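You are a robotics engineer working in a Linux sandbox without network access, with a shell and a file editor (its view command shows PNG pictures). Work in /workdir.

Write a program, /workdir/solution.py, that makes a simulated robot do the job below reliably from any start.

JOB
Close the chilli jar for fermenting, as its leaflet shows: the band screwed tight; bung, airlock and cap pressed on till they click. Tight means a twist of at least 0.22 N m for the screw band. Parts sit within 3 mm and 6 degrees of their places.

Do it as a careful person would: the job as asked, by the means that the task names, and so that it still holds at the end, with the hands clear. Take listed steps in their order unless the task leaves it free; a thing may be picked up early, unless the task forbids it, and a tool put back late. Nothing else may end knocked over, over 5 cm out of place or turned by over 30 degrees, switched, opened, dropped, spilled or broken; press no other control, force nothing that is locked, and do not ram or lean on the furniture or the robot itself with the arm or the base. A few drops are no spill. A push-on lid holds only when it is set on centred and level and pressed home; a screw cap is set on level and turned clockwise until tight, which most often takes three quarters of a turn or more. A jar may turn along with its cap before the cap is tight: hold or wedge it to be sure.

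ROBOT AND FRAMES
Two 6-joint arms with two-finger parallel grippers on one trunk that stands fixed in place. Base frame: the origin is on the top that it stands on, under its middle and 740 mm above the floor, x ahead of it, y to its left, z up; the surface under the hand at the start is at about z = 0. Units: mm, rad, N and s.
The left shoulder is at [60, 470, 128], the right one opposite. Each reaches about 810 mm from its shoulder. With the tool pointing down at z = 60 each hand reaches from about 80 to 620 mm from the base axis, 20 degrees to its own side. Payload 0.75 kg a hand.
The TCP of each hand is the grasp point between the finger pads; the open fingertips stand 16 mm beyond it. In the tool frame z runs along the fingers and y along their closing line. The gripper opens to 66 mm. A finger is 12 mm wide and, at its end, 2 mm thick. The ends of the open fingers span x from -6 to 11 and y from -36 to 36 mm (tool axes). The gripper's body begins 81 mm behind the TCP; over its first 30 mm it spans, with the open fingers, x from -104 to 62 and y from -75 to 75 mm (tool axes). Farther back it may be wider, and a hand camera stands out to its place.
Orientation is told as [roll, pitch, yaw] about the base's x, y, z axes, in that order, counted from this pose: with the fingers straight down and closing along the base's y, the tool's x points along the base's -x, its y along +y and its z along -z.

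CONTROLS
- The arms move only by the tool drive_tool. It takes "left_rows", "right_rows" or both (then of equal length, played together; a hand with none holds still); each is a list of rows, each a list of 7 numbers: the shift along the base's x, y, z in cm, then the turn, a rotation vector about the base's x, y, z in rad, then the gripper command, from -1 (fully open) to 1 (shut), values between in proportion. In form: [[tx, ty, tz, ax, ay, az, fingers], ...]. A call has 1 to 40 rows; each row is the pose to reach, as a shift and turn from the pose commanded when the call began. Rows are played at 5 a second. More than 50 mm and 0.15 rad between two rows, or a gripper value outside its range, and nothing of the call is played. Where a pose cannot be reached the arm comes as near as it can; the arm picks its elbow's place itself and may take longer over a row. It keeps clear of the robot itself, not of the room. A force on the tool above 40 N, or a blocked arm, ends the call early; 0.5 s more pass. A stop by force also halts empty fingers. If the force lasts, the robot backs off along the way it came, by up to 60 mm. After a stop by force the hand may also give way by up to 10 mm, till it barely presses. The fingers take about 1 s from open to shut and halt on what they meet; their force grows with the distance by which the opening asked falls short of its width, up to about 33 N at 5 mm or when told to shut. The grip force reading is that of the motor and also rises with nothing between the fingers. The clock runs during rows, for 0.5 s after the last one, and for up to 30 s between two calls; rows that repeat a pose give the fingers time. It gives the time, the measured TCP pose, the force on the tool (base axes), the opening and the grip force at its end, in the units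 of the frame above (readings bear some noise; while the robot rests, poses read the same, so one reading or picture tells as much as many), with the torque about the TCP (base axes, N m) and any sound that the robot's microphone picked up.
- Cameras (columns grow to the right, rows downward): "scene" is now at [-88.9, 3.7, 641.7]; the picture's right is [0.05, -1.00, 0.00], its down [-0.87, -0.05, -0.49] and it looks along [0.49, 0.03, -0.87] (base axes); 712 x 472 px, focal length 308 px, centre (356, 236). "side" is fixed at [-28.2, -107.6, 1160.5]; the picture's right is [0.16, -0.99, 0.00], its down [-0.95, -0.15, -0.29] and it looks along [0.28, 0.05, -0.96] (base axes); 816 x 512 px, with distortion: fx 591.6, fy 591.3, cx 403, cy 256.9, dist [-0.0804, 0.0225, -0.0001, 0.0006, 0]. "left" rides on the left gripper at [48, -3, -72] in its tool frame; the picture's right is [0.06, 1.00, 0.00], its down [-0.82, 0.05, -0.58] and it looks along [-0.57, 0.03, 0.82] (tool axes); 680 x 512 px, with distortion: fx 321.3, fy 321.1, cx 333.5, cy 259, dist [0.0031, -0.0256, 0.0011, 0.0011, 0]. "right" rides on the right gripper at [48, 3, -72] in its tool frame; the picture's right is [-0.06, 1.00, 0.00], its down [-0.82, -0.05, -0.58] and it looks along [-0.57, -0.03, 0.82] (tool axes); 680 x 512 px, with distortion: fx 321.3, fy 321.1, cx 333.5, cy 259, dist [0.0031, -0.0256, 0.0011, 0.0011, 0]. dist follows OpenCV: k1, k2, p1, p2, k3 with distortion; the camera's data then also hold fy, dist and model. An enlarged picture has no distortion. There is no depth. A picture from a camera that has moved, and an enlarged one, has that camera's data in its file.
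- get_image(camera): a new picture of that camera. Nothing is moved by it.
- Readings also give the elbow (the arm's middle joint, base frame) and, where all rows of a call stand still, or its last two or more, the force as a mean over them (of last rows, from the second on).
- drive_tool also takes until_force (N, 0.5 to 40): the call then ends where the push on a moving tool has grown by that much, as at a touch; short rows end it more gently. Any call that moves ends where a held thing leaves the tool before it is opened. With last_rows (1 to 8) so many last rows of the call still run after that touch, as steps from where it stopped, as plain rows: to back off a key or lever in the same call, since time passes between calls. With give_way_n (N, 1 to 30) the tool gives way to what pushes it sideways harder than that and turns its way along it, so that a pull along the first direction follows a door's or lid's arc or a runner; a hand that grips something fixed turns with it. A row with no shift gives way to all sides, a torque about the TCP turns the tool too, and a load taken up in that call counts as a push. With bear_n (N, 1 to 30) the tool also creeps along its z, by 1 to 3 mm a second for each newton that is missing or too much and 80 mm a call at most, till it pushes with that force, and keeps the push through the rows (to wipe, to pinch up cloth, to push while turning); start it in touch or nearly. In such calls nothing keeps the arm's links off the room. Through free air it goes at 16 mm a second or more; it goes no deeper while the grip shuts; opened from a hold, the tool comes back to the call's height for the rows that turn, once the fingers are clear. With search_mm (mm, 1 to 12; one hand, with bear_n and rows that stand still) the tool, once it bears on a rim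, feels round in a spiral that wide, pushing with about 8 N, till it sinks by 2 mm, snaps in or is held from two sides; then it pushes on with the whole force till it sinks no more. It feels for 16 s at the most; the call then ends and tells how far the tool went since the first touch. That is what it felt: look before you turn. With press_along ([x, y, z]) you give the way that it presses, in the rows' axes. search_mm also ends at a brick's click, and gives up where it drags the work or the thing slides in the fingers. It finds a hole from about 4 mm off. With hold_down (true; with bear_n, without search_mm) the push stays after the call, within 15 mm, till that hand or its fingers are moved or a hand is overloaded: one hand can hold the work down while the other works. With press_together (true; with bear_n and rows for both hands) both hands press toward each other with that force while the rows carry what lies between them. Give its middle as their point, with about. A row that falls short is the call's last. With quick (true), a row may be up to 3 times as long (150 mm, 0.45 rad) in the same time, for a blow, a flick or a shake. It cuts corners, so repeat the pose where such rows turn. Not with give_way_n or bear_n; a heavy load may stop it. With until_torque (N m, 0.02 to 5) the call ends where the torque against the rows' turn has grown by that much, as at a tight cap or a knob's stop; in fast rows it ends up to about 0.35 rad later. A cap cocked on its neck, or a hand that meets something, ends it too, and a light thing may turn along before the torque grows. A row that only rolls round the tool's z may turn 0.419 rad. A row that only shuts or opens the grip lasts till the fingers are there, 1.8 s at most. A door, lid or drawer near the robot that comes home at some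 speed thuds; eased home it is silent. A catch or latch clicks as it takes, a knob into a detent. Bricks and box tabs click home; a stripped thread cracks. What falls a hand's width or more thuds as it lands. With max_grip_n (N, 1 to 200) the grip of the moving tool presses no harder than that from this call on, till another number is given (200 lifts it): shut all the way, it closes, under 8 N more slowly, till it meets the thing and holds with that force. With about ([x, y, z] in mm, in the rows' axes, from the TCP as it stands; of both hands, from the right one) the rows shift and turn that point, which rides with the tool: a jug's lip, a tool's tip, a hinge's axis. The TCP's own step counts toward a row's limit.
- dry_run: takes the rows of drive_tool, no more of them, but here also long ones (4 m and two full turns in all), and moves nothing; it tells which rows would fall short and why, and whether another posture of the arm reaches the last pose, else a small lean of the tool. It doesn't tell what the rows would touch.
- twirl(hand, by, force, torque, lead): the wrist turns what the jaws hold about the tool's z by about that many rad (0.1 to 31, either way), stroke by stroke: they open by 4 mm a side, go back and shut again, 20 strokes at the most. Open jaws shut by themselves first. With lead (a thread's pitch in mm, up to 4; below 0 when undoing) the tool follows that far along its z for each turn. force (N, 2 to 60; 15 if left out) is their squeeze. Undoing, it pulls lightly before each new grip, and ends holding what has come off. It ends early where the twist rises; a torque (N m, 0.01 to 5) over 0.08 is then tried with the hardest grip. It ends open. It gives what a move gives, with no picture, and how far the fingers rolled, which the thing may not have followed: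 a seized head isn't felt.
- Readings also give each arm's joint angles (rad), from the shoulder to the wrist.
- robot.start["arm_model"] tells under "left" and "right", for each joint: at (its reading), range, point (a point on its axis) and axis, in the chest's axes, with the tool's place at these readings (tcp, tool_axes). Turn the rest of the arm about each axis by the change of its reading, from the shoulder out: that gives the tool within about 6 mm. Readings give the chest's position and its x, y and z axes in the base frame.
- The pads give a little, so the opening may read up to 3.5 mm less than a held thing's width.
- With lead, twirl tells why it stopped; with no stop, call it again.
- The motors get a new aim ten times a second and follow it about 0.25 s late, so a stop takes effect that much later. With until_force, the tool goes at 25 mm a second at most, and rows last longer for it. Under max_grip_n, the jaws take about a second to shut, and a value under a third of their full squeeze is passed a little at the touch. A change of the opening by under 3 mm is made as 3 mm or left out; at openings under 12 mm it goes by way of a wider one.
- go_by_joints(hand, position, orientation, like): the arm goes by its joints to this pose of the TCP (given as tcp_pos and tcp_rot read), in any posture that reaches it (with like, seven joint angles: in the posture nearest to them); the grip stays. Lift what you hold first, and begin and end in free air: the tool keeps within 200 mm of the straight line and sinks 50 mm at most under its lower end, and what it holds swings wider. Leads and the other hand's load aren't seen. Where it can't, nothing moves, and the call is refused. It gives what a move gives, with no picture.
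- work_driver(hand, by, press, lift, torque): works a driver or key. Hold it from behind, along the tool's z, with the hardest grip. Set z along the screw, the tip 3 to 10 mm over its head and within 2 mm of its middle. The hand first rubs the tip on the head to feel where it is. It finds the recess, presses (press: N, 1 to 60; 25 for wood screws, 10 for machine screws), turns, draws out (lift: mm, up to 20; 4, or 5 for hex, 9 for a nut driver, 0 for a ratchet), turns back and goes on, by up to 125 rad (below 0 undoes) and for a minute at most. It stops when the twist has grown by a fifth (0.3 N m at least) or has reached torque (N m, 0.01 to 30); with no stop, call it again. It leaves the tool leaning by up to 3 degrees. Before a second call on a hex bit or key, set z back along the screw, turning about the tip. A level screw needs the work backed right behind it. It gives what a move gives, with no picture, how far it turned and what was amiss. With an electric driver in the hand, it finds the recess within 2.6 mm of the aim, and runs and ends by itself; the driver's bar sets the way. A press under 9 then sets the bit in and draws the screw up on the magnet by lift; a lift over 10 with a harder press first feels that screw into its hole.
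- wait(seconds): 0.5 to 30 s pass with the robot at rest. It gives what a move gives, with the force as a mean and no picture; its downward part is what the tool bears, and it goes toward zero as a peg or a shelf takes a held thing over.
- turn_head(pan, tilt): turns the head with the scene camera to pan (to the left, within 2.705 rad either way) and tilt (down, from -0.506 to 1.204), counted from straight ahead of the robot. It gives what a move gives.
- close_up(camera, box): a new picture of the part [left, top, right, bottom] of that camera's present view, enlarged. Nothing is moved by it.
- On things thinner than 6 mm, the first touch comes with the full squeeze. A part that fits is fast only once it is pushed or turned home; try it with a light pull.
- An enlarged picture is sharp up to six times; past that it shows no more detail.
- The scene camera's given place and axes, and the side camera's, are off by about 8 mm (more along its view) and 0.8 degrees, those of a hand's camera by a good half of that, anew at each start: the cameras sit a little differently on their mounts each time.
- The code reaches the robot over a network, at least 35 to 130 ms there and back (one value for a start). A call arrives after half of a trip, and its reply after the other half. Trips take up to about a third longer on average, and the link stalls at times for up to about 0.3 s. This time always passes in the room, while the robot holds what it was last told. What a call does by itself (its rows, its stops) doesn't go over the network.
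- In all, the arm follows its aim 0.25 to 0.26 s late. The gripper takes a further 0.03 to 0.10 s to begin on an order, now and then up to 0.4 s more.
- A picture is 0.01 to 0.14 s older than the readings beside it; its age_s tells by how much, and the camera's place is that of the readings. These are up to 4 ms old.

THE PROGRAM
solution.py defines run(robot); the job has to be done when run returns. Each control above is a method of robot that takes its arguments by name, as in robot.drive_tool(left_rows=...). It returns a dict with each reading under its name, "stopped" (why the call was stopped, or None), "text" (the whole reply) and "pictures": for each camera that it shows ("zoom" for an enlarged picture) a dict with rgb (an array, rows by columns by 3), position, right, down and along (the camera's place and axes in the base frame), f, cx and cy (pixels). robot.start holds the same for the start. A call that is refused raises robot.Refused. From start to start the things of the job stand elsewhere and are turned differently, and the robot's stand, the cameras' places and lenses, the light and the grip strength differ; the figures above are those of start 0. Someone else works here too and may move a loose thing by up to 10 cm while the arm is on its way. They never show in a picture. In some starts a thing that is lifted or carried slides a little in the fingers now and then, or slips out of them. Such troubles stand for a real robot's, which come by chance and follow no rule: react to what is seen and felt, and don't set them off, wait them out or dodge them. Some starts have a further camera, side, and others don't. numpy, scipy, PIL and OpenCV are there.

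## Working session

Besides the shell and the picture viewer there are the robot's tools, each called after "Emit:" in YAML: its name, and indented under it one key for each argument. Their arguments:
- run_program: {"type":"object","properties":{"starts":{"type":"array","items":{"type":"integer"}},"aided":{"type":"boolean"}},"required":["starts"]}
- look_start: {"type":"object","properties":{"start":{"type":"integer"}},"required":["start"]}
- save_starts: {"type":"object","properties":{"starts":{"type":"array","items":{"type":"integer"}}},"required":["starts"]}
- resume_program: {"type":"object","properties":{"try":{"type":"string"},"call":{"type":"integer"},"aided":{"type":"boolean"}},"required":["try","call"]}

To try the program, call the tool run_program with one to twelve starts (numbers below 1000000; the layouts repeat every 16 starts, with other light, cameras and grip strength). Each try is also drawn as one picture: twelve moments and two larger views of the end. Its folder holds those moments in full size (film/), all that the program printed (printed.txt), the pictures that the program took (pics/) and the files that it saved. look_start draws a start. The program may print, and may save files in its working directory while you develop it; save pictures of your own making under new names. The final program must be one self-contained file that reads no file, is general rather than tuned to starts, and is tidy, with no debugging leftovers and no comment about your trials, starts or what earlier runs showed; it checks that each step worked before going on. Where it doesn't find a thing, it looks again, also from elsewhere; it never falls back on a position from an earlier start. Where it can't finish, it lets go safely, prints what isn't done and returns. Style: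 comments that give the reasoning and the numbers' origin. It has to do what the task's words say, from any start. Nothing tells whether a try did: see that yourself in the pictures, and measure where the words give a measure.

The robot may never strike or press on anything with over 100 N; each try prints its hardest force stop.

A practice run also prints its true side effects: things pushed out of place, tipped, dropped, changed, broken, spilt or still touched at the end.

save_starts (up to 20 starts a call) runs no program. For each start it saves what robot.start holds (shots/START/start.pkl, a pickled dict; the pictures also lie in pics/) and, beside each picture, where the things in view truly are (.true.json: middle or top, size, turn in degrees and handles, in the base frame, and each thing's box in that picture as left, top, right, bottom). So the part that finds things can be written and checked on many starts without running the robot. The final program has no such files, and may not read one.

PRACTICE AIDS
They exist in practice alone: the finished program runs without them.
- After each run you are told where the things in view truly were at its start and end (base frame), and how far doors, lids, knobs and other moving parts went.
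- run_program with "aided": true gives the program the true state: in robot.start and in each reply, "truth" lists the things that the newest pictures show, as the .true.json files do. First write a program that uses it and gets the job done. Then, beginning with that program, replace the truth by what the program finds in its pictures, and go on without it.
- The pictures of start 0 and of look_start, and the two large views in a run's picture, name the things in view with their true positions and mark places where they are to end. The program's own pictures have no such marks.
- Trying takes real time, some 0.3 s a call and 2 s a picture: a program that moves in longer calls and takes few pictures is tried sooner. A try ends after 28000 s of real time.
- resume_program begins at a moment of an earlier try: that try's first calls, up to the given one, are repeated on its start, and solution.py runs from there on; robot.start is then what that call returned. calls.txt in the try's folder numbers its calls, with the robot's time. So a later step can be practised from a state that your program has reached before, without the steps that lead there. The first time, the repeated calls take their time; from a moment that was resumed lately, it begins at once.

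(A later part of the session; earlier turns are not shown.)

```bash
cd /workdir; cat src/a_geom.py src/b_shapes.py src/c_vision.py
```

```text
"""Close the chilli jar for fermenting, in the order of its leaflet.

Lengths are in mm, angles in rad, forces in N. A pose is a 4 x 4 matrix in the base frame.
"""
import itertools
from collections import namedtuple

import cv2
import numpy as np
from numpy.linalg import inv, norm
from scipy.spatial.transform import Rotation

X, Y, Z = np.eye(3)
DOWNWARD = np.diag([-1.0, 1.0, -1.0])  # the tool's axes at roll = pitch = yaw = 0


class Trouble(Exception):
    """A step did not come out as it should."""


# ---------------------------------------------------------------- poses

def unit(v):
    return np.asarray(v, float) / (norm(v, axis=-1, keepdims=True) + 1e-12)


def rot(vector):
    return Rotation.from_rotvec(np.reshape(vector, (-1, 3))).as_matrix().reshape(np.shape(vector) + (3,))


def rotvec(matrix):
    return Rotation.from_matrix(matrix).as_rotvec()


def pose(axes=np.eye(3), origin=np.zeros(3)):
    T = np.zeros(np.broadcast_shapes(np.shape(axes)[:-2], np.shape(origin)[:-1]) + (4, 4))
    T[..., :3, :3], T[..., :3, 3], T[..., 3, 3] = axes, origin, 1
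    return T


def shifted(T, shift):
    return pose(T[..., :3, :3], T[..., :3, 3] + shift)


def turned(T, vector, pivot):
    R = rot(vector)
    return pose(R, pivot - R @ pivot) @ T


def apply(T, points):
    return points @ np.swapaxes(T[..., :3, :3], -1, -2) + T[..., None, :3, 3]


def swing(a, b):
    """The rotation vector of the shortest turn from direction a to direction b."""
    axis = np.cross(a, b)
    return unit(axis) * np.arctan2(norm(axis), a @ b)


def angle(a, b):
    return np.arctan2(norm(np.cross(a, b)), a @ b)


def laid(axis, origin):
    """A pose with its z along this axis, and its y level."""
    across = unit(np.cross(Z, axis)) if abs(axis[2]) < 0.99999 else Y
    return pose(np.c_[np.cross(across, axis), across, axis], origin)


def spin(axis, angles):
    return rot(np.multiply.outer(angles, axis))


# ---------------------------------------------------------------- the arm's kinematics

class Chain:
    """Waist, shoulder, elbow and a three-joint wrist, with the sizes that the robot reports."""

    JOINTS = [0, 1, 3, 4, 5, 6]  # the third of the seven reported joints does not move

    def __init__(self, model, chest):
        points = np.array(model['point']) + chest
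        upper, outward = points[3] - points[1], unit((points[5] - points[1]) * [1, 1, 0])
        self.shoulder = points[1]
        self.lengths = norm([upper, points[5] - points[3], model['tcp'] + chest - points[5]], axis=1)
        self.crook = np.arctan2(upper @ outward, upper[2]) - model['at'][1]
        self.limits = np.array(model['range'])[self.JOINTS]

    def links(self, q, flaws=np.zeros(15)):
        """Elbow, wrist and tool pose. flaws: joint zeros (6), sag (4), stand (3), link lengths (2)."""
        q = np.asarray(q, float) + flaws[:6]
        slope, twist, bend = q[..., 1] + q[..., 2], q[..., 3], q[..., 4]
        # A joint sags with its load's lever: the tool's height derived by that joint, in metres.
        a, b, c = self.lengths / 1000
        forearm = b * np.sin(slope) + c * (np.sin(slope) * np.cos(bend) + np.cos(slope) * np.sin(bend) * np.cos(twist))
        q[..., 1:5] += flaws[6:10] * np.stack([
            a * np.sin(q[..., 1] + self.crook) + forearm, forearm,
            -c * np.sin(slope) * np.sin(bend) * np.sin(twist),
            c * (np.cos(slope) * np.sin(bend) + np.sin(slope) * np.cos(bend) * np.cos(twist))], -1)
        a, b, c = self.lengths + np.r_[flaws[13:15], 0]
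        waist = spin(-Z, q[..., 0])
        elbow = self.shoulder + flaws[10:13] + a * (waist @ spin(Y, q[..., 1] + self.crook))[..., 2]
        R = waist @ spin(Y, q[..., 1] + q[..., 2])
        wrist = elbow + b * R[..., 2]
        R = R @ spin(-Z, q[..., 3]) @ spin(Y, q[..., 4]) @ spin(-Z, q[..., 5])
        return elbow, wrist, pose(R, wrist + c * R[..., 2])

    def tool(self, q, flaws=np.zeros(15)):
        return self.links(q, flaws)[2]

    def solve(self, T):
        """Joint angles with the elbow up and the wrist bent down. Out of reach, the arm is stretched."""
        a, b, c = self.lengths
        w = T[..., :3, 3] - c * T[..., :3, 2] - self.shoulder
        waist = -np.arctan2(w[..., 1], w[..., 0])
        bend = np.arccos(np.clip((norm(w, axis=-1) ** 2 - a * a - b * b) / (2 * a * b), -1, 1))
        upper = np.arctan2(norm(w[..., :2], axis=-1), w[..., 2]) - np.arctan2(b * np.sin(bend), a + b * np.cos(bend))
        R = spin(-Y, upper + bend) @ spin(Z, waist) @ T[..., :3, :3]
        return np.stack([waist, upper - self.crook, bend + self.crook, -np.arctan2(R[..., 1, 2], R[..., 0, 2]),
                         np.arccos(np.clip(R[..., 2, 2], -1, 1)), -np.arctan2(R[..., 2, 1], -R[..., 2, 0])], -1)

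    def spare(self, q):
        """How far the joints are from their stops, from the stretched arm and from the straight wrist."""
        low = np.maximum(self.limits[:, 0], [-9, -9, self.crook + 0.2, -1.9, 0.25, -9])
        high = np.minimum(self.limits[:, 1], [9, 9, 9, 1.9, 9, 9])
        return np.minimum(q - low, high - q).min(-1)


# ---------------------------------------------------------------- the shapes

class Lathe:
    """A solid of revolution about its z, from its section: (radius, height) corners, outer wall rising."""

    def __init__(self, section, clear=False):
        self.section, self.clear = np.array(section, float), clear
        self.radius, self.height = self.section.max(0)
        self.middle = Z * self.height / 2
        self.span = np.hypot(2 * self.radius, self.height)
        # The section at 0.1 mm a cell, pared by one cell so that an edge does not hide itself.
        solid = np.zeros((int(self.height * 10) + 22, int(self.radius * 10) + 12), np.uint8)
        cv2.fillPoly(solid, [np.round((self.section + [0, 1]) * 10).astype(np.int32)], 1)
        self.solid = cv2.erode(solid, np.ones((3, 3), np.uint8))
        self.gap = self.span / 45
        rings = [(r, z, a) for r, z in self.section if r > 0
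                 for a in np.linspace(0, 2 * np.pi, max(8, int(2 * np.pi * r / self.gap)), endpoint=False)]
        r, z, a = np.array(rings).T
        self.rings = np.stack([r * np.cos(a), r * np.sin(a), z], 1), np.stack([-np.sin(a), np.cos(a), 0 * a], 1)
        # Points spread through the solid: from any side they show in the part's own colour.
        z, r = np.nonzero(cv2.erode(solid, np.ones((19, 19), np.uint8), borderValue=1))
        rng = np.random.default_rng(0)
        some, a = rng.choice(len(r), 150, p=(r + 1) / (r + 1).sum()), rng.uniform(0, 2 * np.pi, 150)
        self.inside = np.stack([r[some] * np.cos(a), r[some] * np.sin(a), z[some] - 10], 1) / 10
        self.centroid = Z * self.inside[:, 2].mean()

    def depth(self, slope):
        """How far the solid reaches below its origin while its axis is this far from upright."""
        return (self.section @ [np.sin(slope), -np.cos(slope)]).max()

    def resting(self, axis, spot):
        """The pose with this axis in which it touches the spot's level, with its middle above the spot."""
        origin = (spot - axis * self.height / 2) * [1, 1, 0] + Z * (spot[2] + self.depth(angle(axis, Z)))
        return laid(axis, origin)

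    def hides(self, points, eye):
        """Which of these points lie behind the solid, as seen from the eye (all in its own frame)."""
        hidden = np.zeros(len(points), bool)
        if self.clear:
            return hidden
        way = unit(eye - points)
        nearest = ((self.middle - points) * way).sum(1)
        near = norm(points + np.maximum(nearest, 0)[:, None] * way - self.middle, axis=1) < self.span / 2
        steps = np.r_[np.arange(0.3, 3, 0.3), np.arange(3, self.span, 0.8)]
        steps = np.maximum(nearest[near] - self.span / 2, 0)[:, None] + steps
        path = points[near, None] + steps[..., None] * way[near, None]
        r = np.clip(np.hypot(path[..., 0], path[..., 1]) * 10 + 0.5, 0, self.solid.shape[1] - 1).astype(int)
        z = np.clip(path[..., 2] * 10 + 10.5, 0, self.solid.shape[0] - 1).astype(int)
        hidden[near] = self.solid[z, r].any(1)
        return hidden

    def edges(self, eye):
        """Points and tangents on the rings at the section's corners and on the walls' silhouettes."""
        points, tangents = [self.rings[0]], [self.rings[1]]
        for (r, z), (dr, dz) in zip(self.section, np.roll(self.section, -1, 0) - self.section):
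            if r > 0 and (abs(dz) if self.clear else dz) > 1.5:
                grazing = (r + dr * (eye[2] - z) / dz) / (np.hypot(eye[0], eye[1]) + 1e-9)
                for side in (-1, 1) if abs(grazing) < 1 else ():
                    a = np.arctan2(eye[1], eye[0]) + side * np.arccos(grazing)
                    out = np.array([np.cos(a), np.sin(a), 0])
                    n = max(1, int(np.hypot(dr, dz) / self.gap))
                    points.append(r * out + z * Z + np.outer((np.arange(n) + 0.5) / n, dr * out + dz * Z))
                    tangents.append(np.tile(unit(dr * out + dz * Z), (n, 1)))
        points, tangents = np.vstack(points), np.vstack(tangents)
        seen = ~self.hides(points, eye)
        return points[seen], tangents[seen]


TIP = np.array([2.6, 0, 16])  # the middle between the fingertips, in the tool frame


def finger_section(width, back):
    """Corners of the +y finger, back mm behind its tip: inner -x, inner +x, outer +x, outer -x.

    The fingers are wedges; their slopes are measured in the hand cameras' pictures.
    """
    flare = min(back, 66)
    inner, outer = width / 2 - 0.1 + 0.098 * flare, width / 2 + 0.5 + 0.31 * flare
    return np.array([[-2.6 - 0.36 * flare, inner, 16 - back], [7.8 + 0.31 * flare, inner, 16 - back],
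                     [7.8 + 0.24 * flare, outer, 16 - back], [-2.6 - 0.3 * flare, outer, 16 - back]])


class Fingers:
    """The edges of both fingers that the hand's own camera sees, in the tool frame."""

    middle = TIP

    def __init__(self, width):
        self.width = width

    def edges(self, eye):
        tip, root = finger_section(self.width, 0), finger_section(self.width, 36)
        points, tangents = [], []
        for a, b, n in ((tip[0], root[0], 60), (tip[1], root[1], 40), (tip[2], root[2], 50), (tip[0], tip[1], 24)):
            for mirror in ([1, 1, 1], [1, -1, 1]):
                points.append((a + np.outer((np.arange(n) + 0.5) / n, b - a)) * mirror)
                tangents.append(np.tile(unit(b - a) * mirror, (n, 1)))
        return np.vstack(points), np.vstack(tangents)

    def cover(self, view, tool):
        """Mark the fingers, and 1 mm around them, as blocked in the view."""
        rim = [[-1, -0.5, 1], [1, -0.5, 1], [1, 1.5, 1], [-1, 1.5, 1]]
        corners = np.vstack([finger_section(self.width, back) + rim for back in (0, 66)])
        for mirror in ([1, 1, 1], [1, -1, 1]):
            pixels = np.clip(view.project(apply(tool, corners * mirror)), -2e4, 2e4)
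            cv2.fillConvexPoly(view.blocked, cv2.convexHull(pixels.astype(np.int32)), 1)


# The parts' sections, measured in enlarged pictures from several sides. Each stands as it is fitted.
SHAPES = {
    'jar': Lathe([(0, 3), (38, 3), (38, 80), (35.3, 85.4), (26, 91), (26, 104), (22.4, 104), (22.4, 105.7),
                  (21.6, 106.5), (20, 106.5), (20, 91), (0, 91), (0, 80), (33.2, 80), (34.7, 78.5), (34.7, 6),
                  (0, 6)], clear=True),
    'weight': Lathe([(0, 0), (16.5, 0), (18.5, 2), (18.5, 8), (16.5, 10), (7, 10), (7, 20.5), (5.5, 22), (0, 22)]),
    'seal': Lathe([(23.1, 0), (25.5, 0), (26, 0.5), (26, 3.5), (25.5, 4), (23.1, 4), (22.6, 3.5), (22.6, 0.5)]),
    'insert': Lathe([(8, 0), (18.5, 0), (19.5, 1), (19.5, 5), (26, 5), (26, 8), (13, 8), (13, 16.2), (12.2, 17),
                     (8.8, 17), (8, 16.2)]),
    'band': Lathe([(28, 0), (30.2, 0), (30.2, 18.8), (29, 20), (20.25, 20), (20.25, 17), (28, 17)]),
    'bung': Lathe([(4.8, 0), (6.7, 0), (7.7, 1), (7.7, 8), (11.5, 8), (11.5, 17), (10.5, 18), (6, 18), (4.8, 16.8)]),
    'airlock': Lathe([(0, 0), (3, 0), (4.5, 1.5), (4.5, 16), (15, 16), (16, 17), (16, 65.6), (15.6, 66), (13, 66),
                      (13, 20), (0, 20)]),
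    'float': Lathe([(8, 0), (10, 0), (10, 35), (9, 36), (0, 36), (0, 33), (8, 33)]),
    'cap': Lathe([(16.3, 0), (19.5, 0), (19.5, 11.8), (18.3, 13), (0, 13), (0, 10), (16.3, 10)]),
}
FILLING = Lathe([(0, 6), (34, 6), (34, 78), (0, 78)])  # the part of the jar that cannot be seen through


# ---------------------------------------------------------------- seeing a part's edges

class View:
    """An undistorted picture, with the best known pose of its camera."""

    def __init__(self, picture, camera, stance):
        self.camera, self.stance = camera, stance  # stance: the joint angles, or the head camera's pose
        self.f = picture['f']
        self.centre = np.array([picture['cx'], picture['cy']]) - 0.5  # cx, cy count from a pixel's corner
        self.rgb = picture['rgb']
        if picture.get('dist') is not None:
            ideal = np.array([[self.f, 0, self.centre[0]], [0, self.f, self.centre[1]], [0, 0, 1]])
            real = ideal.copy()
            real[1, 1] = picture.get('fy', self.f)
            self.rgb = cv2.undistort(self.rgb, real, np.array(picture['dist'], float), None, ideal)
        self.size = np.array(self.rgb.shape[1::-1])
        self.image = cv2.GaussianBlur(self.rgb.astype(np.float32), (0, 0), 0.7)
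        self.pose = camera_pose(picture)
        self.blocked = np.zeros(self.rgb.shape[:2], np.uint8)  # pixels that the fingers cover
        self.solids = []  # (shape, pose) of the parts that may stand in the way
        self.fields, self.tints = {}, {}

    @property
    def eye(self):
        return self.pose[:3, 3]

    def project(self, points):
        local = (points - self.eye) @ self.pose[:3, :3]
        return self.centre + self.f * local[..., :2] / np.maximum(local[..., 2:], 1)

    def ray(self, pixels):
        plane = (pixels - self.centre) / self.f
        return np.concatenate([plane, np.ones_like(plane[..., :1])], -1) @ self.pose[:3, :3].T

    def on_level(self, pixels, height):
        ray = self.ray(pixels)
        return self.eye + ray * (height - self.eye[2]) / np.minimum(ray[..., 2:], -1e-3)

    def scale(self, point):
        """Pixels per mm at this point."""
        return self.f / max((point - self.eye) @ self.pose[:3, 2], 1)

    def shows(self, points, other_than=None):
        pixels = self.project(points)
        seen = ((pixels > 4) & (pixels < self.size - 5)).all(-1)
        column, row = np.clip(np.round(pixels), 0, self.size - 1).astype(int).T
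        seen &= self.blocked[row, column] == 0
        for shape, T in self.solids:
            if shape is not other_than and seen.any():
                back = inv(T)
                seen[seen] = ~shape.hides(apply(back, points[seen]), apply(back, self.eye[None])[0])
        return seen

    def contrast(self, pixels, normals, half):
        """The colour step across each edge sample, at offsets of -half .. half pixels."""
        line = pixels[:, None] + np.arange(-half - 1, half + 2)[:, None] * normals[:, None]
        strip = 0
        for side in (-2, 0, 2):
            at = (line + side * normals[:, None, ::-1] * [1, -1]).astype(np.float32)
            strip = strip + cv2.remap(self.image, at[..., 0], at[..., 1], cv2.INTER_LINEAR,
                                      borderMode=cv2.BORDER_REPLICATE)
        return norm(strip[:, 2:] - strip[:, :-2], axis=-1) / 3

    def field(self, blur):
        """Edge directions as (cos 2a, sin 2a), faded where the step is under some 8 grey levels."""
        if blur not in self.fields:
            smooth = cv2.GaussianBlur(self.image, (0, 0), blur)
            gx, gy = cv2.Sobel(smooth, -1, 1, 0) / 4, cv2.Sobel(smooth, -1, 0, 1) / 4
            power = (gx * gx + gy * gy).sum(-1) + (12 / blur) ** 2
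            self.fields[blur] = np.stack([(gx * gx - gy * gy).sum(-1), 2 * (gx * gy).sum(-1)]) / power
        return self.fields[blur]

    def tint(self, colour):
        """How well each pixel has this colour (0 .. 1), judged against the grey mat around it."""
        if not self.tints:
            free = self.blocked == 0
            image = self.image + 4
            dull = np.ptp(image, axis=2) / image.max(2)
            grey = np.median(image[free & (dull <= np.median(dull[free]))], axis=0)
            hue, saturation, value = cv2.split(cv2.cvtColor(image / grey, cv2.COLOR_RGB2HSV))
            # The mat's own brightness varies with sun and shade: take its median over 130 mm.
            shrink = min(31 / (130 * self.scale(self.on_level(self.size / 2, 0))), 1)
            small = cv2.resize(np.where(free, value, 1), None, fx=shrink, fy=shrink, interpolation=cv2.INTER_AREA)
            mat = cv2.medianBlur(np.clip(small * 80, 1, 255).astype(np.uint8), 31)
            light = value / cv2.resize(mat.astype(np.float32) / 80, value.shape[::-1])
            for name, (middle, width, least) in HUES.items():
                off = np.abs((hue - middle + 180) % 360 - 180)
                self.tints[name] = ramp(off, width + 5, width - 3) * ramp(saturation, least - 0.08, least + 0.08)
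            self.tints['wood'] *= ramp(light, 0.6, 0.9)
            self.tints['white'] = ramp(light, 1.03, 1.35) * ramp(saturation, 0.4, 0.28)
            self.tints['black'] = ramp(light, 0.9, 0.35) * ramp(saturation * light, 0.3, 0.2)
            self.tints['mat'] = ramp(np.abs(np.log(light)), 0.5, 0.3) * ramp(saturation, 0.35, 0.25)
        return self.tints[colour]

    def tint_at(self, colour, points):
        column, row = np.clip(np.round(self.project(points)), 0, self.size - 1).astype(int).T
        return self.tint(colour)[row, column]


# Hue and its half width in degrees, and the least saturation, as measured on the parts.
HUES = {'red': (0, 12, 0.33), 'orange': (17, 10, 0.5), 'wood': (31, 13, 0.22), 'yellow': (51, 9, 0.25),
        'blue': (225, 20, 0.35)}


def ramp(value, zero, one):
    return np.clip((value - zero) / (one - zero), 0, 1)


def camera_pose(picture):
    axes = np.stack([picture['right'], picture['down'], picture['along']], 1)
    return pose(Rotation.from_matrix(axes).as_matrix(), np.array(picture['position'], float))


def outline(view, shape, T):
    """The shape's visible edge samples at pose T: own coordinates, pixels and normals in the picture."""
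    points, tangents = shape.edges(apply(inv(T), view.eye[None])[0])
    seen = view.shows(apply(T, points), shape)
    points, tangents = points[seen], tangents[seen]
    pixels = view.project(apply(T, points))
    along = unit(view.project(apply(T, points + 0.01 * tangents)) - pixels)
    return points, pixels, along[:, ::-1] * [-1, 1]


def slide(view, shape, T, reach):
    """Slide the outline over the picture by up to reach mm; return its best match and the pose there."""
    _, pixels, normals = outline(view, shape, T)
    if len(pixels) < 20:
        return -1.0, T
    scale = view.scale(T[:3, 3])
    n = int(reach * scale) + 1
    field = np.pad(view.field(max(1.5, round(scale / 2))), ((0, 0), (n, n), (n, n)))
    every = len(pixels) // 150 + 1
    match = 0
    for (x, y), (a, b) in zip(np.round(pixels[::every]).astype(int), normals[::every].astype(np.float32)):
        window = field[:, y:y + 2 * n + 1, x:x + 2 * n + 1]
        match = match + window[0] * (a * a - b * b) + window[1] * (2 * a * b)
    y, x = np.unravel_index(match.argmax(), match.shape)
    middle = apply(T, shape.middle[None])[0]
    there = view.eye + view.ray(view.project(middle) + [x - n, y - n]) * view.f / view.scale(middle)
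    return match.max() / len(pixels[::every]), shifted(T, there - middle)


def snap(slopes, contrast, stiffness, pull, spread, tries):
    """Find the small motion that lays the most edge samples on edges of the picture.

    slopes: pixels per unit of motion for each sample. The prior pulls toward the motion `pull`.
    Rings that lie close together are easily mistaken for each other, so many first guesses
    are annealed side by side and the best is kept.
    """
    before, at, after = contrast[:, :-2], contrast[:, 1:-1], contrast[:, 2:]
    half = at.shape[1] // 2
    index, sample = np.arange(at.shape[1]), np.arange(len(at))
    peak = (at > before) & (at >= after) & (at > 5)  # 5 grey levels is above the cameras' grain
    offset = index - half + 0.5 * (before - after) / np.minimum(before - 2 * at + after, -1e-6)
    strength = np.where(peak, at / (at + 15), 0)
    below = np.maximum.accumulate(np.where(peak, index, -999), 1)
    above = np.minimum.accumulate(np.where(peak, index, 999)[:, ::-1], 1)[:, ::-1]
    nearest = np.clip(np.where(index - below <= above - index, below, above), 0, 2 * half)
    strength = strength[sample[:, None], nearest]
    offset = np.where(strength > 0, offset[sample[:, None], nearest], 0)

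    n = len(stiffness)
    scatter = np.linalg.cholesky(inv(2 * slopes.T @ slopes / len(slopes) / spread ** 2 + stiffness))
    motion = np.random.default_rng(0).standard_normal((tries, n)) @ scatter.T
    motion[0] = 0
    squares = (slopes[:, :, None] * slopes[:, None, :]).reshape(len(slopes), -1)
    for sigma in [*np.geomspace(max(0.3 * spread, 1.5), 1, 8), 1]:
        shift = motion @ slopes.T
        k = np.clip(np.round(shift).astype(int) + half, 0, 2 * half)
        weight = strength[sample, k] * np.exp(-0.5 * np.minimum(((offset[sample, k] - shift) / sigma) ** 2, 50))
        # Neighbouring samples err alike, so ten of them count as one.
        gain = 0.1 / sigma ** 2
        score = 0.1 * weight.sum(1) - 0.5 * np.einsum('ki,ij,kj->k', motion - pull, stiffness, motion - pull)
        normal = gain * (weight @ squares).reshape(-1, n, n) + stiffness
        motion = np.linalg.solve(normal, (gain * (weight * offset[sample, k]) @ slopes + stiffness @ pull)[..., None])
        motion = motion[..., 0]
    best = score.argmax()
    return motion[best], weight[best].mean(), normal[best]


Fit = namedtuple('Fit', 'pose support sureness share')
NO_FIT = Fit(None, 0.0, None, 0.0)


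def fit(view, shape, guess, sigma):
    """Fit the shape's edges, from a guess that is within some 4 mm in the picture.

    sigma is the guess's doubt: along the shape's x, y, z, then about its x, y (and z, if that shows).
    The Fit holds the pose, the mean edge strength under the outline (0 .. 1), the information
    matrix of the pose in the same terms as sigma, and the share of the outline that is in view.
    """
    n, T = len(sigma), guess
    stiffness = np.diag(1 / np.square(sigma))
    scale = view.scale(apply(T, shape.middle[None])[0])
    for spread, tries in ((max(2 * scale, 2), 120), (max(0.7 * scale, 1), 50), (1, 1)):
        points, pixels, normals = outline(view, shape, T)
        if len(points) < 20:
            return NO_FIT
        motions = [points + 0.01 * e for e in (X, Y, Z)] + [points + 0.01 * np.cross(e / 100, points) for e in (X, Y, Z)]
        slopes = np.stack([((view.project(apply(T, p)) - pixels) * normals).sum(1) for p in motions], 1)
        slopes = (slopes * [100, 100, 100, 1e4, 1e4, 1e4])[:, :n]
        back = inv(T) @ guess
        pull = np.r_[back[:3, 3], rotvec(back[:3, :3])][:n]
        motion, support, sureness = snap(slopes, view.contrast(pixels, normals, int(3 * spread) + 5),
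                                         stiffness, pull, spread, tries)
        T = T @ pose(rot(np.r_[motion[3:], 0][:3]), motion[:3])
    return Fit(T, support, sureness, len(points) / len(shape.edges(apply(inv(T), view.eye[None])[0])[0]))


# ---------------------------------------------------------------- finding a part anywhere

# The table within the arms' reach, as a grid of 2 mm cells.
CELL = 2.0
GRID = np.stack(np.meshgrid(np.arange(-60, 560, CELL), np.arange(-420, 620, CELL), [0], indexing='ij'), -1)[:, :, 0]


def cell(points):
    index = np.round((points[..., :2] - GRID[0, 0, :2]) / CELL).astype(int)
    return tuple(np.moveaxis(np.clip(index, 0, np.array(GRID.shape[:2]) - 1), -1, 0))


def from_above(view, values, height):
    """Values given for each pixel, laid out on the grid as they lie at this height; 0 out of view."""
    pixels = view.project(GRID + Z * height).astype(np.float32)
    return cv2.remap((values * (view.blocked == 0)).astype(np.float32), pixels[..., 0], pixels[..., 1], cv2.INTER_LINEAR)


def blobs(view, shape, colour, area):
    """The places in the area (a mask on the grid) where a part-sized patch of the colour stands out most."""
    plan = from_above(view, view.tint(colour), max(shape.height * 0.4, 10))
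    n = int(0.9 * shape.radius / CELL)
    disc = cv2.getStructuringElement(cv2.MORPH_ELLIPSE, (2 * n + 1, 2 * n + 1)).astype(np.float32)
    if shape.inside[:, :2].std() * np.sqrt(2) > 0.8 * shape.radius:
        disc = cv2.circle(disc, (n, n), int(0.6 * n), 0, -1)  # a ring
    score = (cv2.filter2D(plan, -1, disc / disc.sum()) - 0.6 * cv2.GaussianBlur(plan, (0, 0), 2 * n)) * area
    for _ in range(9 if colour == 'black' else 5):  # shadows are black, too
        best = np.unravel_index(score.argmax(), score.shape)
        if score[best] < 0.04:
            return
        yield GRID[best]
        score[norm(GRID - GRID[best], axis=-1) < shape.radius + 4] = 0


def agreement(view, shape, T):
    """The outline's pixels, and how well the picture's edges run along it at each (-1 .. 1)."""
    _, pixels, normals = outline(view, shape, T)
    column, row = np.round(pixels).astype(int).T
    cos2, sin2 = view.field(max(1.5, round(view.scale(T[:3, 3]) / 3)))[:, row, column]
    a, b = normals.T
    return pixels, cos2 * (a * a - b * b) + sin2 * 2 * a * b


def likeness(view, shape, colour, T):
    """How well the picture bears out the part at this pose: its edges' directions, and its colour."""
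    pixels, edges = agreement(view, shape, T)
    inside = apply(T, shape.inside)
    inside = inside[view.shows(inside, shape)]
    if len(pixels) < 20 or len(inside) < 15:
        return 0.0
    # The colour has to end at the outline: it is compared with a hem 4 mm outside.
    hull = cv2.convexHull(pixels.astype(np.float32))[:, 0]
    hem = np.linspace(hull, np.roll(hull, 1, 0), 4, endpoint=False).reshape(-1, 2)
    length = np.tile(norm(hull - np.roll(hull, 1, 0), axis=1), 4)
    hem += unit(hem - hull.mean(0)) * 4 * view.scale(T[:3, 3])
    column, row = np.clip(np.round(hem), 0, view.size - 1).astype(int).T
    tint = view.tint_at(colour, inside).mean() - np.average(view.tint(colour)[row, column], weights=length)
    return edges.mean() * np.clip(0.2 + 1.3 * tint, 0.1, 1.0)


def search(view, shape, colour, area, slopes):
    """All plausible finds of the part, resting with its axis at one of these slopes, as (likeness, Fit)."""
    axes = [rot(Z * heading) @ rot(Y * slope) @ Z for slope in slopes
            for heading in (np.arange(24) * np.pi / 12 if np.sin(slope) > 0.1 else [0])]
    for spot in blobs(view, shape, colour, area):
        tried = [slide(view, shape, shape.resting(axis, spot), max(0.35 * shape.span, 18)) for axis in axes]
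        tried.sort(key=lambda each: -each[0])
        for match, T in tried[:4]:
            if match > 0.2 and match > 0.75 * tried[0][0]:
                depth = 8 + 4 * (view.camera != 'scene')
                found = fit(view, shape, T, [depth] * 3 + [0.15 if abs(T[2, 2]) < 0.9 else 0.02, 0.02])
                if found.share > 0.45:
                    yield likeness(view, shape, colour, found.pose), found
```

```bash
cd /workdir; cat src/d_survey.py src/e_arm.py src/f_room.py
```

```text
# ---------------------------------------------------------------- self-calibration

class Survey:
    """Where the hands and cameras truly are, worked out from everything that they have seen.

    The readings are some mm and degrees off, but smoothly and repeatably so. Each upright part
    is a landmark of known height, and all sightings of all landmarks are adjusted together.
    """

    # Doubt before any sighting. A camera's mount: shift, then turn, as the robot's data give them.
    HAND_MOUNT, HEAD_MOUNT = [2.5, 2.5, 4.5] + [0.008] * 3, [7, 7, 12] + [0.014] * 3
    ARM = [0.03] * 6 + [0.03, 0.04, 0.06, 0.06] + [2] * 3 + [1.5] * 2

    def __init__(self, chains, mounts):
        self.chains, self.mounts = chains, mounts
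        self.doubt = {'scene': self.HEAD_MOUNT, **{side: self.HAND_MOUNT + self.ARM for side in chains}}
        self.flaws = {camera: np.zeros(len(doubt)) for camera, doubt in self.doubt.items()}
        self.sightings = {camera: [] for camera in self.doubt}
        self.fingers = {side: [] for side in chains}
        self.marks, self.levels = [], []
        self.ends = np.cumsum([0] + [len(doubt) for doubt in self.doubt.values()])
        self.adjust(1)

    def tool(self, side, q):
        return self.chains[side].tool(q, self.flaws[side][6:])

    def joints(self, side, T):
        """The joint readings at which the tool truly has the pose T."""
        chain = self.chains[side]
        q = chain.solve(T)
        for _ in range(4):
            q = chain.solve(T @ inv(self.tool(side, q)) @ chain.tool(q))
        return q

    def camera(self, camera, stance, flaws=None):
        flaws = self.flaws[camera] if flaws is None else flaws
        if camera != 'scene':
            stance = self.chains[camera].tool(stance, flaws[6:]) @ self.mounts[camera]
        return stance @ pose(rot(flaws[3:6]), flaws[:3])

    def new_mark(self, origin, level):
        self.marks.append(np.array(origin, float))
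        self.levels.append(level)
        return len(self.marks) - 1

    def add(self, view, mark, found, radius):
        """Note a sighting; its doubt is widened by what the shapes and the arm's model leave out."""
        seen = inv(view.pose) @ found.pose
        sight = seen[:3, 3] @ seen[:3, :3]
        doubt = inv(found.sureness) + np.diag([0.2 ** 2 + (0.001 * norm(sight)) ** 2] * 3 + [0.008 ** 2] * 2)
        doubt[:3, :3] += np.outer(sight, sight) * (0.004 + 0.25 * norm(sight) / view.f / radius) ** 2
        self.sightings[view.camera].append((view.stance, mark, seen, inv(np.linalg.cholesky(doubt))))

    def add_fingers(self, view, found):
        doubt = inv(found.sureness) + np.diag([0.25 ** 2] * 3 + [0.008 ** 2] * 3)
        self.fingers[view.camera].append((inv(view.pose) @ found.pose, inv(np.linalg.cholesky(doubt))))

    def misfits(self, camera, flaws, marks):
        """Each sighting's misfit in units of its doubt, padded to six numbers."""
        rows = []
        if self.sightings[camera]:
            stance, mark, seen, whiten = map(np.array, zip(*self.sightings[camera]))
            T = self.camera(camera, stance, flaws) @ seen
            off = np.einsum('nij,ni->nj', T[:, :3, :3], marks[mark] - T[:, :3, 3])
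            off = np.c_[off, -T[:, 2, 1], T[:, 2, 0]]
            rows.append(np.c_[np.einsum('nij,nj->ni', whiten, off), np.zeros(len(off))])
        for seen, whiten in self.fingers.get(camera, []):
            off = inv(self.mounts[camera] @ pose(rot(flaws[3:6]), flaws[:3]) @ seen)
            rows.append([whiten @ np.r_[off[:3, 3], rotvec(off[:3, :3])]])
        return np.vstack(rows) if rows else np.zeros((0, 6))

    def adjust(self, rounds=3):
        """Gauss-Newton steps; a sighting that disagrees with the rest loses its weight."""
        ends = self.ends
        # A landmark is free in x and y, and stands within 0.3 mm of its level.
        stiffness = np.concatenate([*self.doubt.values(), np.tile([300, 300, 0.3], len(self.marks))]) ** -2.0
        for _ in range(rounds):
            marks = np.array(self.marks).reshape(-1, 3)
            off = np.concatenate([*self.flaws.values(), np.outer(marks[:, 2] - self.levels, Z).ravel()])
            normal, push = np.diag(stiffness), -stiffness * off
            for first, (camera, flaws) in zip(ends, self.flaws.items()):
                misfit = self.misfits(camera, flaws, marks)
                if not len(misfit):
                    continue
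                slopes = np.zeros(misfit.shape + off.shape)
                for k, step in enumerate(np.eye(len(flaws)) * 1e-5):
                    slopes[..., first + k] = (self.misfits(camera, flaws + step, marks) - misfit) / 1e-5
                mark = np.array([sighting[1] for sighting in self.sightings[camera]], int)
                for k, step in enumerate((X, Y, Z)):
                    change = self.misfits(camera, flaws, marks + step) - misfit
                    slopes[np.arange(len(mark)), :, ends[-1] + 3 * mark + k] = change[:len(mark)]
                weight = 1 / np.sqrt(1 + (misfit ** 2).sum(1) / 12)
                slopes = (slopes * weight[:, None, None]).reshape(-1, len(off))
                normal += slopes.T @ slopes
                push -= slopes.T @ (misfit * weight[:, None]).ravel()
            step = np.linalg.solve(normal, push)
            for first, flaws in zip(ends, self.flaws.values()):
                flaws += step[first:first + len(flaws)]
            self.marks = list(marks + step[ends[-1]:].reshape(-1, 3))
        self.covariance = inv(normal)

    def scatter(self, view, point, mark=None):
        """The standard deviation, in mm, of where this point (or landmark) will show in the view."""
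        flaws, first = self.flaws[view.camera], self.ends[list(self.flaws).index(view.camera)]
        slopes = np.zeros((3, len(self.covariance)))
        local = inv(view.pose) @ np.r_[point, 1]
        base = self.camera(view.camera, view.stance) @ local
        for k, step in enumerate(np.eye(len(flaws)) * 1e-5):
            slopes[:, first + k] = (self.camera(view.camera, view.stance, flaws + step) @ local - base)[:3] / 1e-5
        if mark is not None:
            slopes[:, self.ends[-1] + 3 * mark:][:, :3] = -np.eye(3)
        return np.sqrt(np.linalg.eigvalsh(slopes @ self.covariance @ slopes.T)[-1])


# ---------------------------------------------------------------- moving one arm

def tool_reading(reply, side):
    axes = Rotation.from_euler('xyz', reply[side + '_tcp_rot']).as_matrix() @ DOWNWARD
    return pose(axes, np.array(reply[side + '_tcp_pos']))


class Arm:
    """Moves the true tool along true paths, through joints that stick."""

    # A joint follows its aim only once the aim leads by this much (found by stepping to and fro).
    STICTION = np.array([4.5, 8.5, 7.5, 2.0, 2.5, 4.0]) / 1000
    DROOP = np.array([0, 14, 11, 0, 0, 0]) / 1000  # and gravity holds it this far past its aim
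    STIFFNESS = np.array([43, 265, 227, 10, 37, 10.4])  # N m per rad between a joint and its aim
    WIDEST = 66.0

    def __init__(self, robot, side, survey):
        self.robot, self.side, self.survey, self.chain = robot, side, survey, survey.chains[side]
        self.lead = np.zeros(6)  # how far each joint's aim is ahead of it, within its stiction
        self.strain = np.zeros(6)  # and how much farther, while the tool pushes on something
        self.q = self.chain.solve(tool_reading(robot.start, side))
        self.grip, self.gripped = -1.0, 0.0  # the gripper's command, and its opening when it last took hold
        self.held, self.hold = None, None  # the thing in the fingers, and its pose in the tool frame
        self.note(robot.start)

    @property
    def tool(self):
        return self.survey.tool(self.side, self.q)

    def note_joints(self, q):
        self.lead = np.clip(self.lead - (q - self.q), -self.STICTION, self.STICTION)
        self.q = q

    def note(self, reply):
        self.note_joints(self.chain.solve(tool_reading(reply, self.side)))
        self.width = reply[self.side + '_grip_width']
        self.force = np.array(reply.get(self.side + '_mean force', reply[self.side + '_wrist_force']))
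        self.torque = np.array(reply[self.side + '_torque'])

    def drive(self, rows, **options):
        """rows: shifts in mm and rotation vectors."""
        rows = [[*map(float, row[:3] / 10), *map(float, row[3:]), float(self.grip)] for row in np.array(rows, float)]
        reply = self.robot.drive_tool(**{self.side + '_rows': rows}, **options)
        self.note(reply)
        return reply

    def play(self, path, push=None, **options):
        """Run through these joint angles, one a row, with each aim leading its joint's motion.

        With push (a force), the aims are set off as far as the joints will give under that force,
        so that the tool presses that way and no other.
        """
        start, lead, aims = self.q, self.lead, []
        origin = self.chain.tool(start + lead + self.strain - self.DROOP)
        strain = np.zeros(6) if push is None else self.levers() @ push / self.STIFFNESS
        for k, (q, step) in enumerate(zip(path, np.diff([start, *path], axis=0) + (strain - self.strain) / len(path))):
            lead = lead + (np.sign(step) * self.STICTION - lead) * np.minimum(np.abs(step) / 0.0008, 1) ** 2
            aims.append(q + lead + self.strain + (strain - self.strain) * (k + 1) / len(path) - self.DROOP)
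        aim, aims = aims[-1], self.chain.tool(aims + aims[-1:])
        self.lead = lead + path[-1] - start  # note() takes off what the joints really did
        reply = self.drive(np.c_[aims[:, :3, 3] - origin[:3, 3], rotvec(aims[:, :3, :3] @ origin[:3, :3].T)], **options)
        # A joint that has come along is at the edge of its stiction, whatever the sums say.
        dragged = (np.abs(self.q - start) > 0.004) & (np.abs(lead) > 0.99 * self.STICTION)
        self.lead = np.where(dragged, lead, self.lead)
        self.strain = np.zeros(6) if push is None or reply['stopped'] else aim + self.DROOP - self.q - self.lead
        return reply

    def levers(self):
        """How far the TCP moves for each joint, in metres per rad."""
        return (self.chain.tool(self.q + 1e-4 * np.eye(6)) - self.chain.tool(self.q))[:, :3, 3] * 10

    def spaced(self, corners, pace):
        """Joint angles along a polyline, at most pace mm and 0.11 rad of the tool's motion apart."""
        fine = np.vstack([np.linspace(a, b, 30) for a, b in zip(corners, corners[1:])])
        T = self.chain.tool(fine)
        turns = norm(rotvec(T[1:, :3, :3] @ np.swapaxes(T[:-1, :3, :3], 1, 2)), axis=1)
        rows = np.r_[0, np.cumsum(np.maximum(norm(np.diff(T[:, :3, 3], axis=0), axis=1) / pace, turns / 0.11) + 1e-9)]
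        n = int(rows[-1]) + 1
        # The first and last rows are half as long, for a soft start and stop.
        marks = np.r_[(np.arange(n) + 0.5) * rows[-1] / n, rows[-1]]
        return np.stack([np.interp(marks, rows, joint) for joint in fine.T], 1)

    def travel(self, corners):
        """Go through free air. A call lands some 4 % of its length off, so a long way ends with a short call."""
        path = self.spaced([self.q, *corners], 35)
        ends = [*range(20, len(path) - 4, 20), *([len(path) - 3] if len(path) > 6 else [])]
        for piece in np.split(path, ends):
            self.demand(self.play(self.spaced([self.q, piece[0]], 25)[1:-1].tolist() + piece.tolist()))

    def glide(self, T, pace=15.0, **options):
        """One straight move of the true tool to the pose T."""
        here = self.tool
        shift, turn = T[:3, 3] - here[:3, 3], rotvec(T[:3, :3] @ here[:3, :3].T)
        n = int(max(norm(shift) / pace, norm(turn) / 0.08, 4 * ('push' in options or self.strain.any()))) + 1
        share = np.arange(1, n + 1)[:, None] / n
        poses = pose(rot(share * turn) @ here[:3, :3], here[:3, 3] + share * shift)
        return self.play(self.survey.joints(self.side, poses), **options)

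    def miss(self, T):
        """How far the tool is from T: sideways and in height (mm), and turned (rad)."""
        off = T[:3, 3] - self.tool[:3, 3]
        return norm(off[:2]), abs(off[2]), norm(rotvec(T[:3, :3] @ self.tool[:3, :3].T))

    def go(self, T, within=2.0, pace=15.0):
        for _ in range(5):
            self.demand(self.glide(T, pace))
            sideways, height, turn = self.miss(T)
            if sideways < within and height < within + 0.5 and turn < 0.01 + 0.005 * within:
                return
        if max(sideways, height) > within + 3:
            raise Trouble('the %s arm does not get to its pose' % self.side)

    def demand(self, reply):
        if self.held and self.width < self.gripped - 5:
            raise Trouble('the %s has left the fingers' % self.held.name)
        if reply['stopped']:
            raise Trouble('the %s arm was stopped: %s' % (self.side, reply['stopped']))

    def open_to(self, width):
        self.grip = np.clip(1 - 2 * width / self.WIDEST, -1, 1)
        return self.drive(np.zeros((2, 6)))

    def squeeze(self, force):
        self.grip = 1.0
        self.drive(np.zeros((4, 6)), max_grip_n=force)
        self.gripped = self.width

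    def look(self, points=None):
        """A picture from this hand; an enlarged one if there are points to frame."""
        if points is None:
            picture = self.robot.get_image(camera=self.side)['pictures'][self.side]
        else:
            lens = self.robot.start['pictures'][self.side]
            local = apply(inv(self.survey.camera(self.side, self.q)), points)
            box = frame_box(lens, [lens['cx'], lens['cy']] + lens['f'] * local[:, :2] / np.maximum(local[:, 2:], 1))
            picture = self.robot.close_up(camera=self.side, box=box)['pictures']['zoom']
        self.note_joints(self.chain.solve(camera_pose(picture) @ inv(self.survey.mounts[self.side])))
        view = View(picture, self.side, self.q)
        view.pose = self.survey.camera(self.side, self.q)
        Fingers(self.width).cover(view, self.tool)
        return view


def frame_box(lens, pixels):
    """A box of the picture's own proportions around these pixels, enlarging five times at most."""
    size = np.array(lens['rgb'].shape[1::-1])
    low, high = np.clip(pixels.min(0), 0, size), np.clip(pixels.max(0), 0, size)
    half = np.clip(((high - low) / size).max(), 0.2, 1) * size / 2
    middle = np.clip((low + high) / 2, half, size - half)
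    return [int(v) for v in (*(middle - half), *(middle + half))]


# ---------------------------------------------------------------- keeping clear of things

def hand_balls(width):
    """The hand as balls (x, y, z, radius) in the tool frame; the body's size is the robot's own figure."""
    balls = []
    for back in (0, 6, 12, 20, 30, 42, 54, 66, 80):
        corners = finger_section(width, back)
        corners = np.vstack([corners, (corners + np.roll(corners, 1, 0)) / 2])
        balls += [[*corner * [1, side, 1], back / 20] for corner in corners for side in (-1, 1)]
    for x, y in itertools.product(np.linspace(-92, 50, 8), np.linspace(-63, 63, 7)):
        balls.append([x, y, -93, 18])
    balls += [[48, 0, -80, 22], [-85, 0, -125, 35], [40, 0, -125, 35], [-35, 0, -125, 45], [0, 0, -160, 45]]
    return np.array(balls)


class Room:
    """Upright posts (x, y, radius, top) that stand for everything on the table."""

    # The robot's own mast, leaning back from its foot.
    MAST = [(10, 0, 58, 20), (5, 0, 28, 80), (-15, 0, 28, 180), (-40, 0, 28, 300), (-70, 0, 30, 700)]

    def __init__(self, posts, far, sides):
        self.posts, self.far, self.sides = self.MAST + posts, far, sides

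    def gap(self, centres, radii):
        """The least gap between any of these balls and the room, over the last axis."""
        x, y, z = np.moveaxis(centres, -1, 0)
        # Beyond the parts stand things that were not surveyed: leaflets ahead, other work at the sides.
        gaps = [np.maximum(self.far - x, z - 290), np.maximum(np.minimum(y - self.sides[0], self.sides[1] - y), z - 100)]
        gaps.append(np.where(radii > 2, z - 4, 6 * z + 3))  # only a fingertip may come right down to the table
        least = np.min(gaps, 0)
        for px, py, radius, top in self.posts:
            out, up = np.hypot(x - px, y - py) - radius, z - top
            least = np.minimum(least, np.where((out > 0) & (up > 0), np.hypot(out, up), np.maximum(out, up)))
        return (least - radii).min(-1)

    def clearance(self, arm, q, width, load=None):
        """The least gap of the hand, the forearm and a load (balls in the tool frame) at these joint angles."""
        elbow, wrist, T = arm.chain.links(q, arm.survey.flaws[arm.side][6:])
        balls = hand_balls(width) if load is None else np.vstack([hand_balls(width), load])
        centres = apply(T, balls[:, :3])
        forearm = wrist[..., None, :] + np.linspace(0, 1, 7)[:, None] * (elbow - wrist)[..., None, :]
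        own_stand = norm(centres[..., :2] - arm.chain.shoulder[:2], axis=-1) - balls[:, 3] - 60
        return np.min([self.gap(centres, balls[:, 3]), self.gap(forearm, np.full(7, 40.0)), own_stand.min(-1)], 0)

    def route(self, arm, goal, load=None):
        """The corners of a way to these joint angles: straight if that is clear, else up, over and down."""
        def raised(q, height, ahead):
            _, wrist, T = arm.chain.links(q)
            to = wrist - arm.chain.shoulder + [ahead, 0, max(height - wrist[2], 0)]
            to[:2] *= min(1, np.sqrt(max(585 ** 2 - to[2] ** 2, 1)) / norm(to[:2]))
            return arm.chain.solve(shifted(T, arm.chain.shoulder + to - wrist))

        ends = self.clearance(arm, np.array([arm.q, goal]), arm.width, load)
        ways = [[goal]] + [[raised(arm.q, height, ahead), raised(goal, height, ahead), goal]
                           for ahead in (0, 50, -50, 110) for height in range(320, 520, 30)]
        best = (-np.inf, None)
        for corners in ways:
            path = arm.spaced([arm.q, *corners], 12)
            # The margin is 20 mm, but for the first and last steps, which start from the ends' own gaps.
            steps = np.arange(len(path))
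            need = np.minimum(20, np.minimum(ends[0] - 2 + steps, ends[1] - 2 + steps[::-1]))
            slack = (self.clearance(arm, path, arm.width, load) - need).min()
            if arm.chain.spare(path).min() > -0.15 and slack > best[0]:
                best = (slack, corners)
            if best[0] >= 0:
                break
        if best[0] < -12:
            raise Trouble('no clear way for the %s arm' % arm.side)
        return best[1]
```

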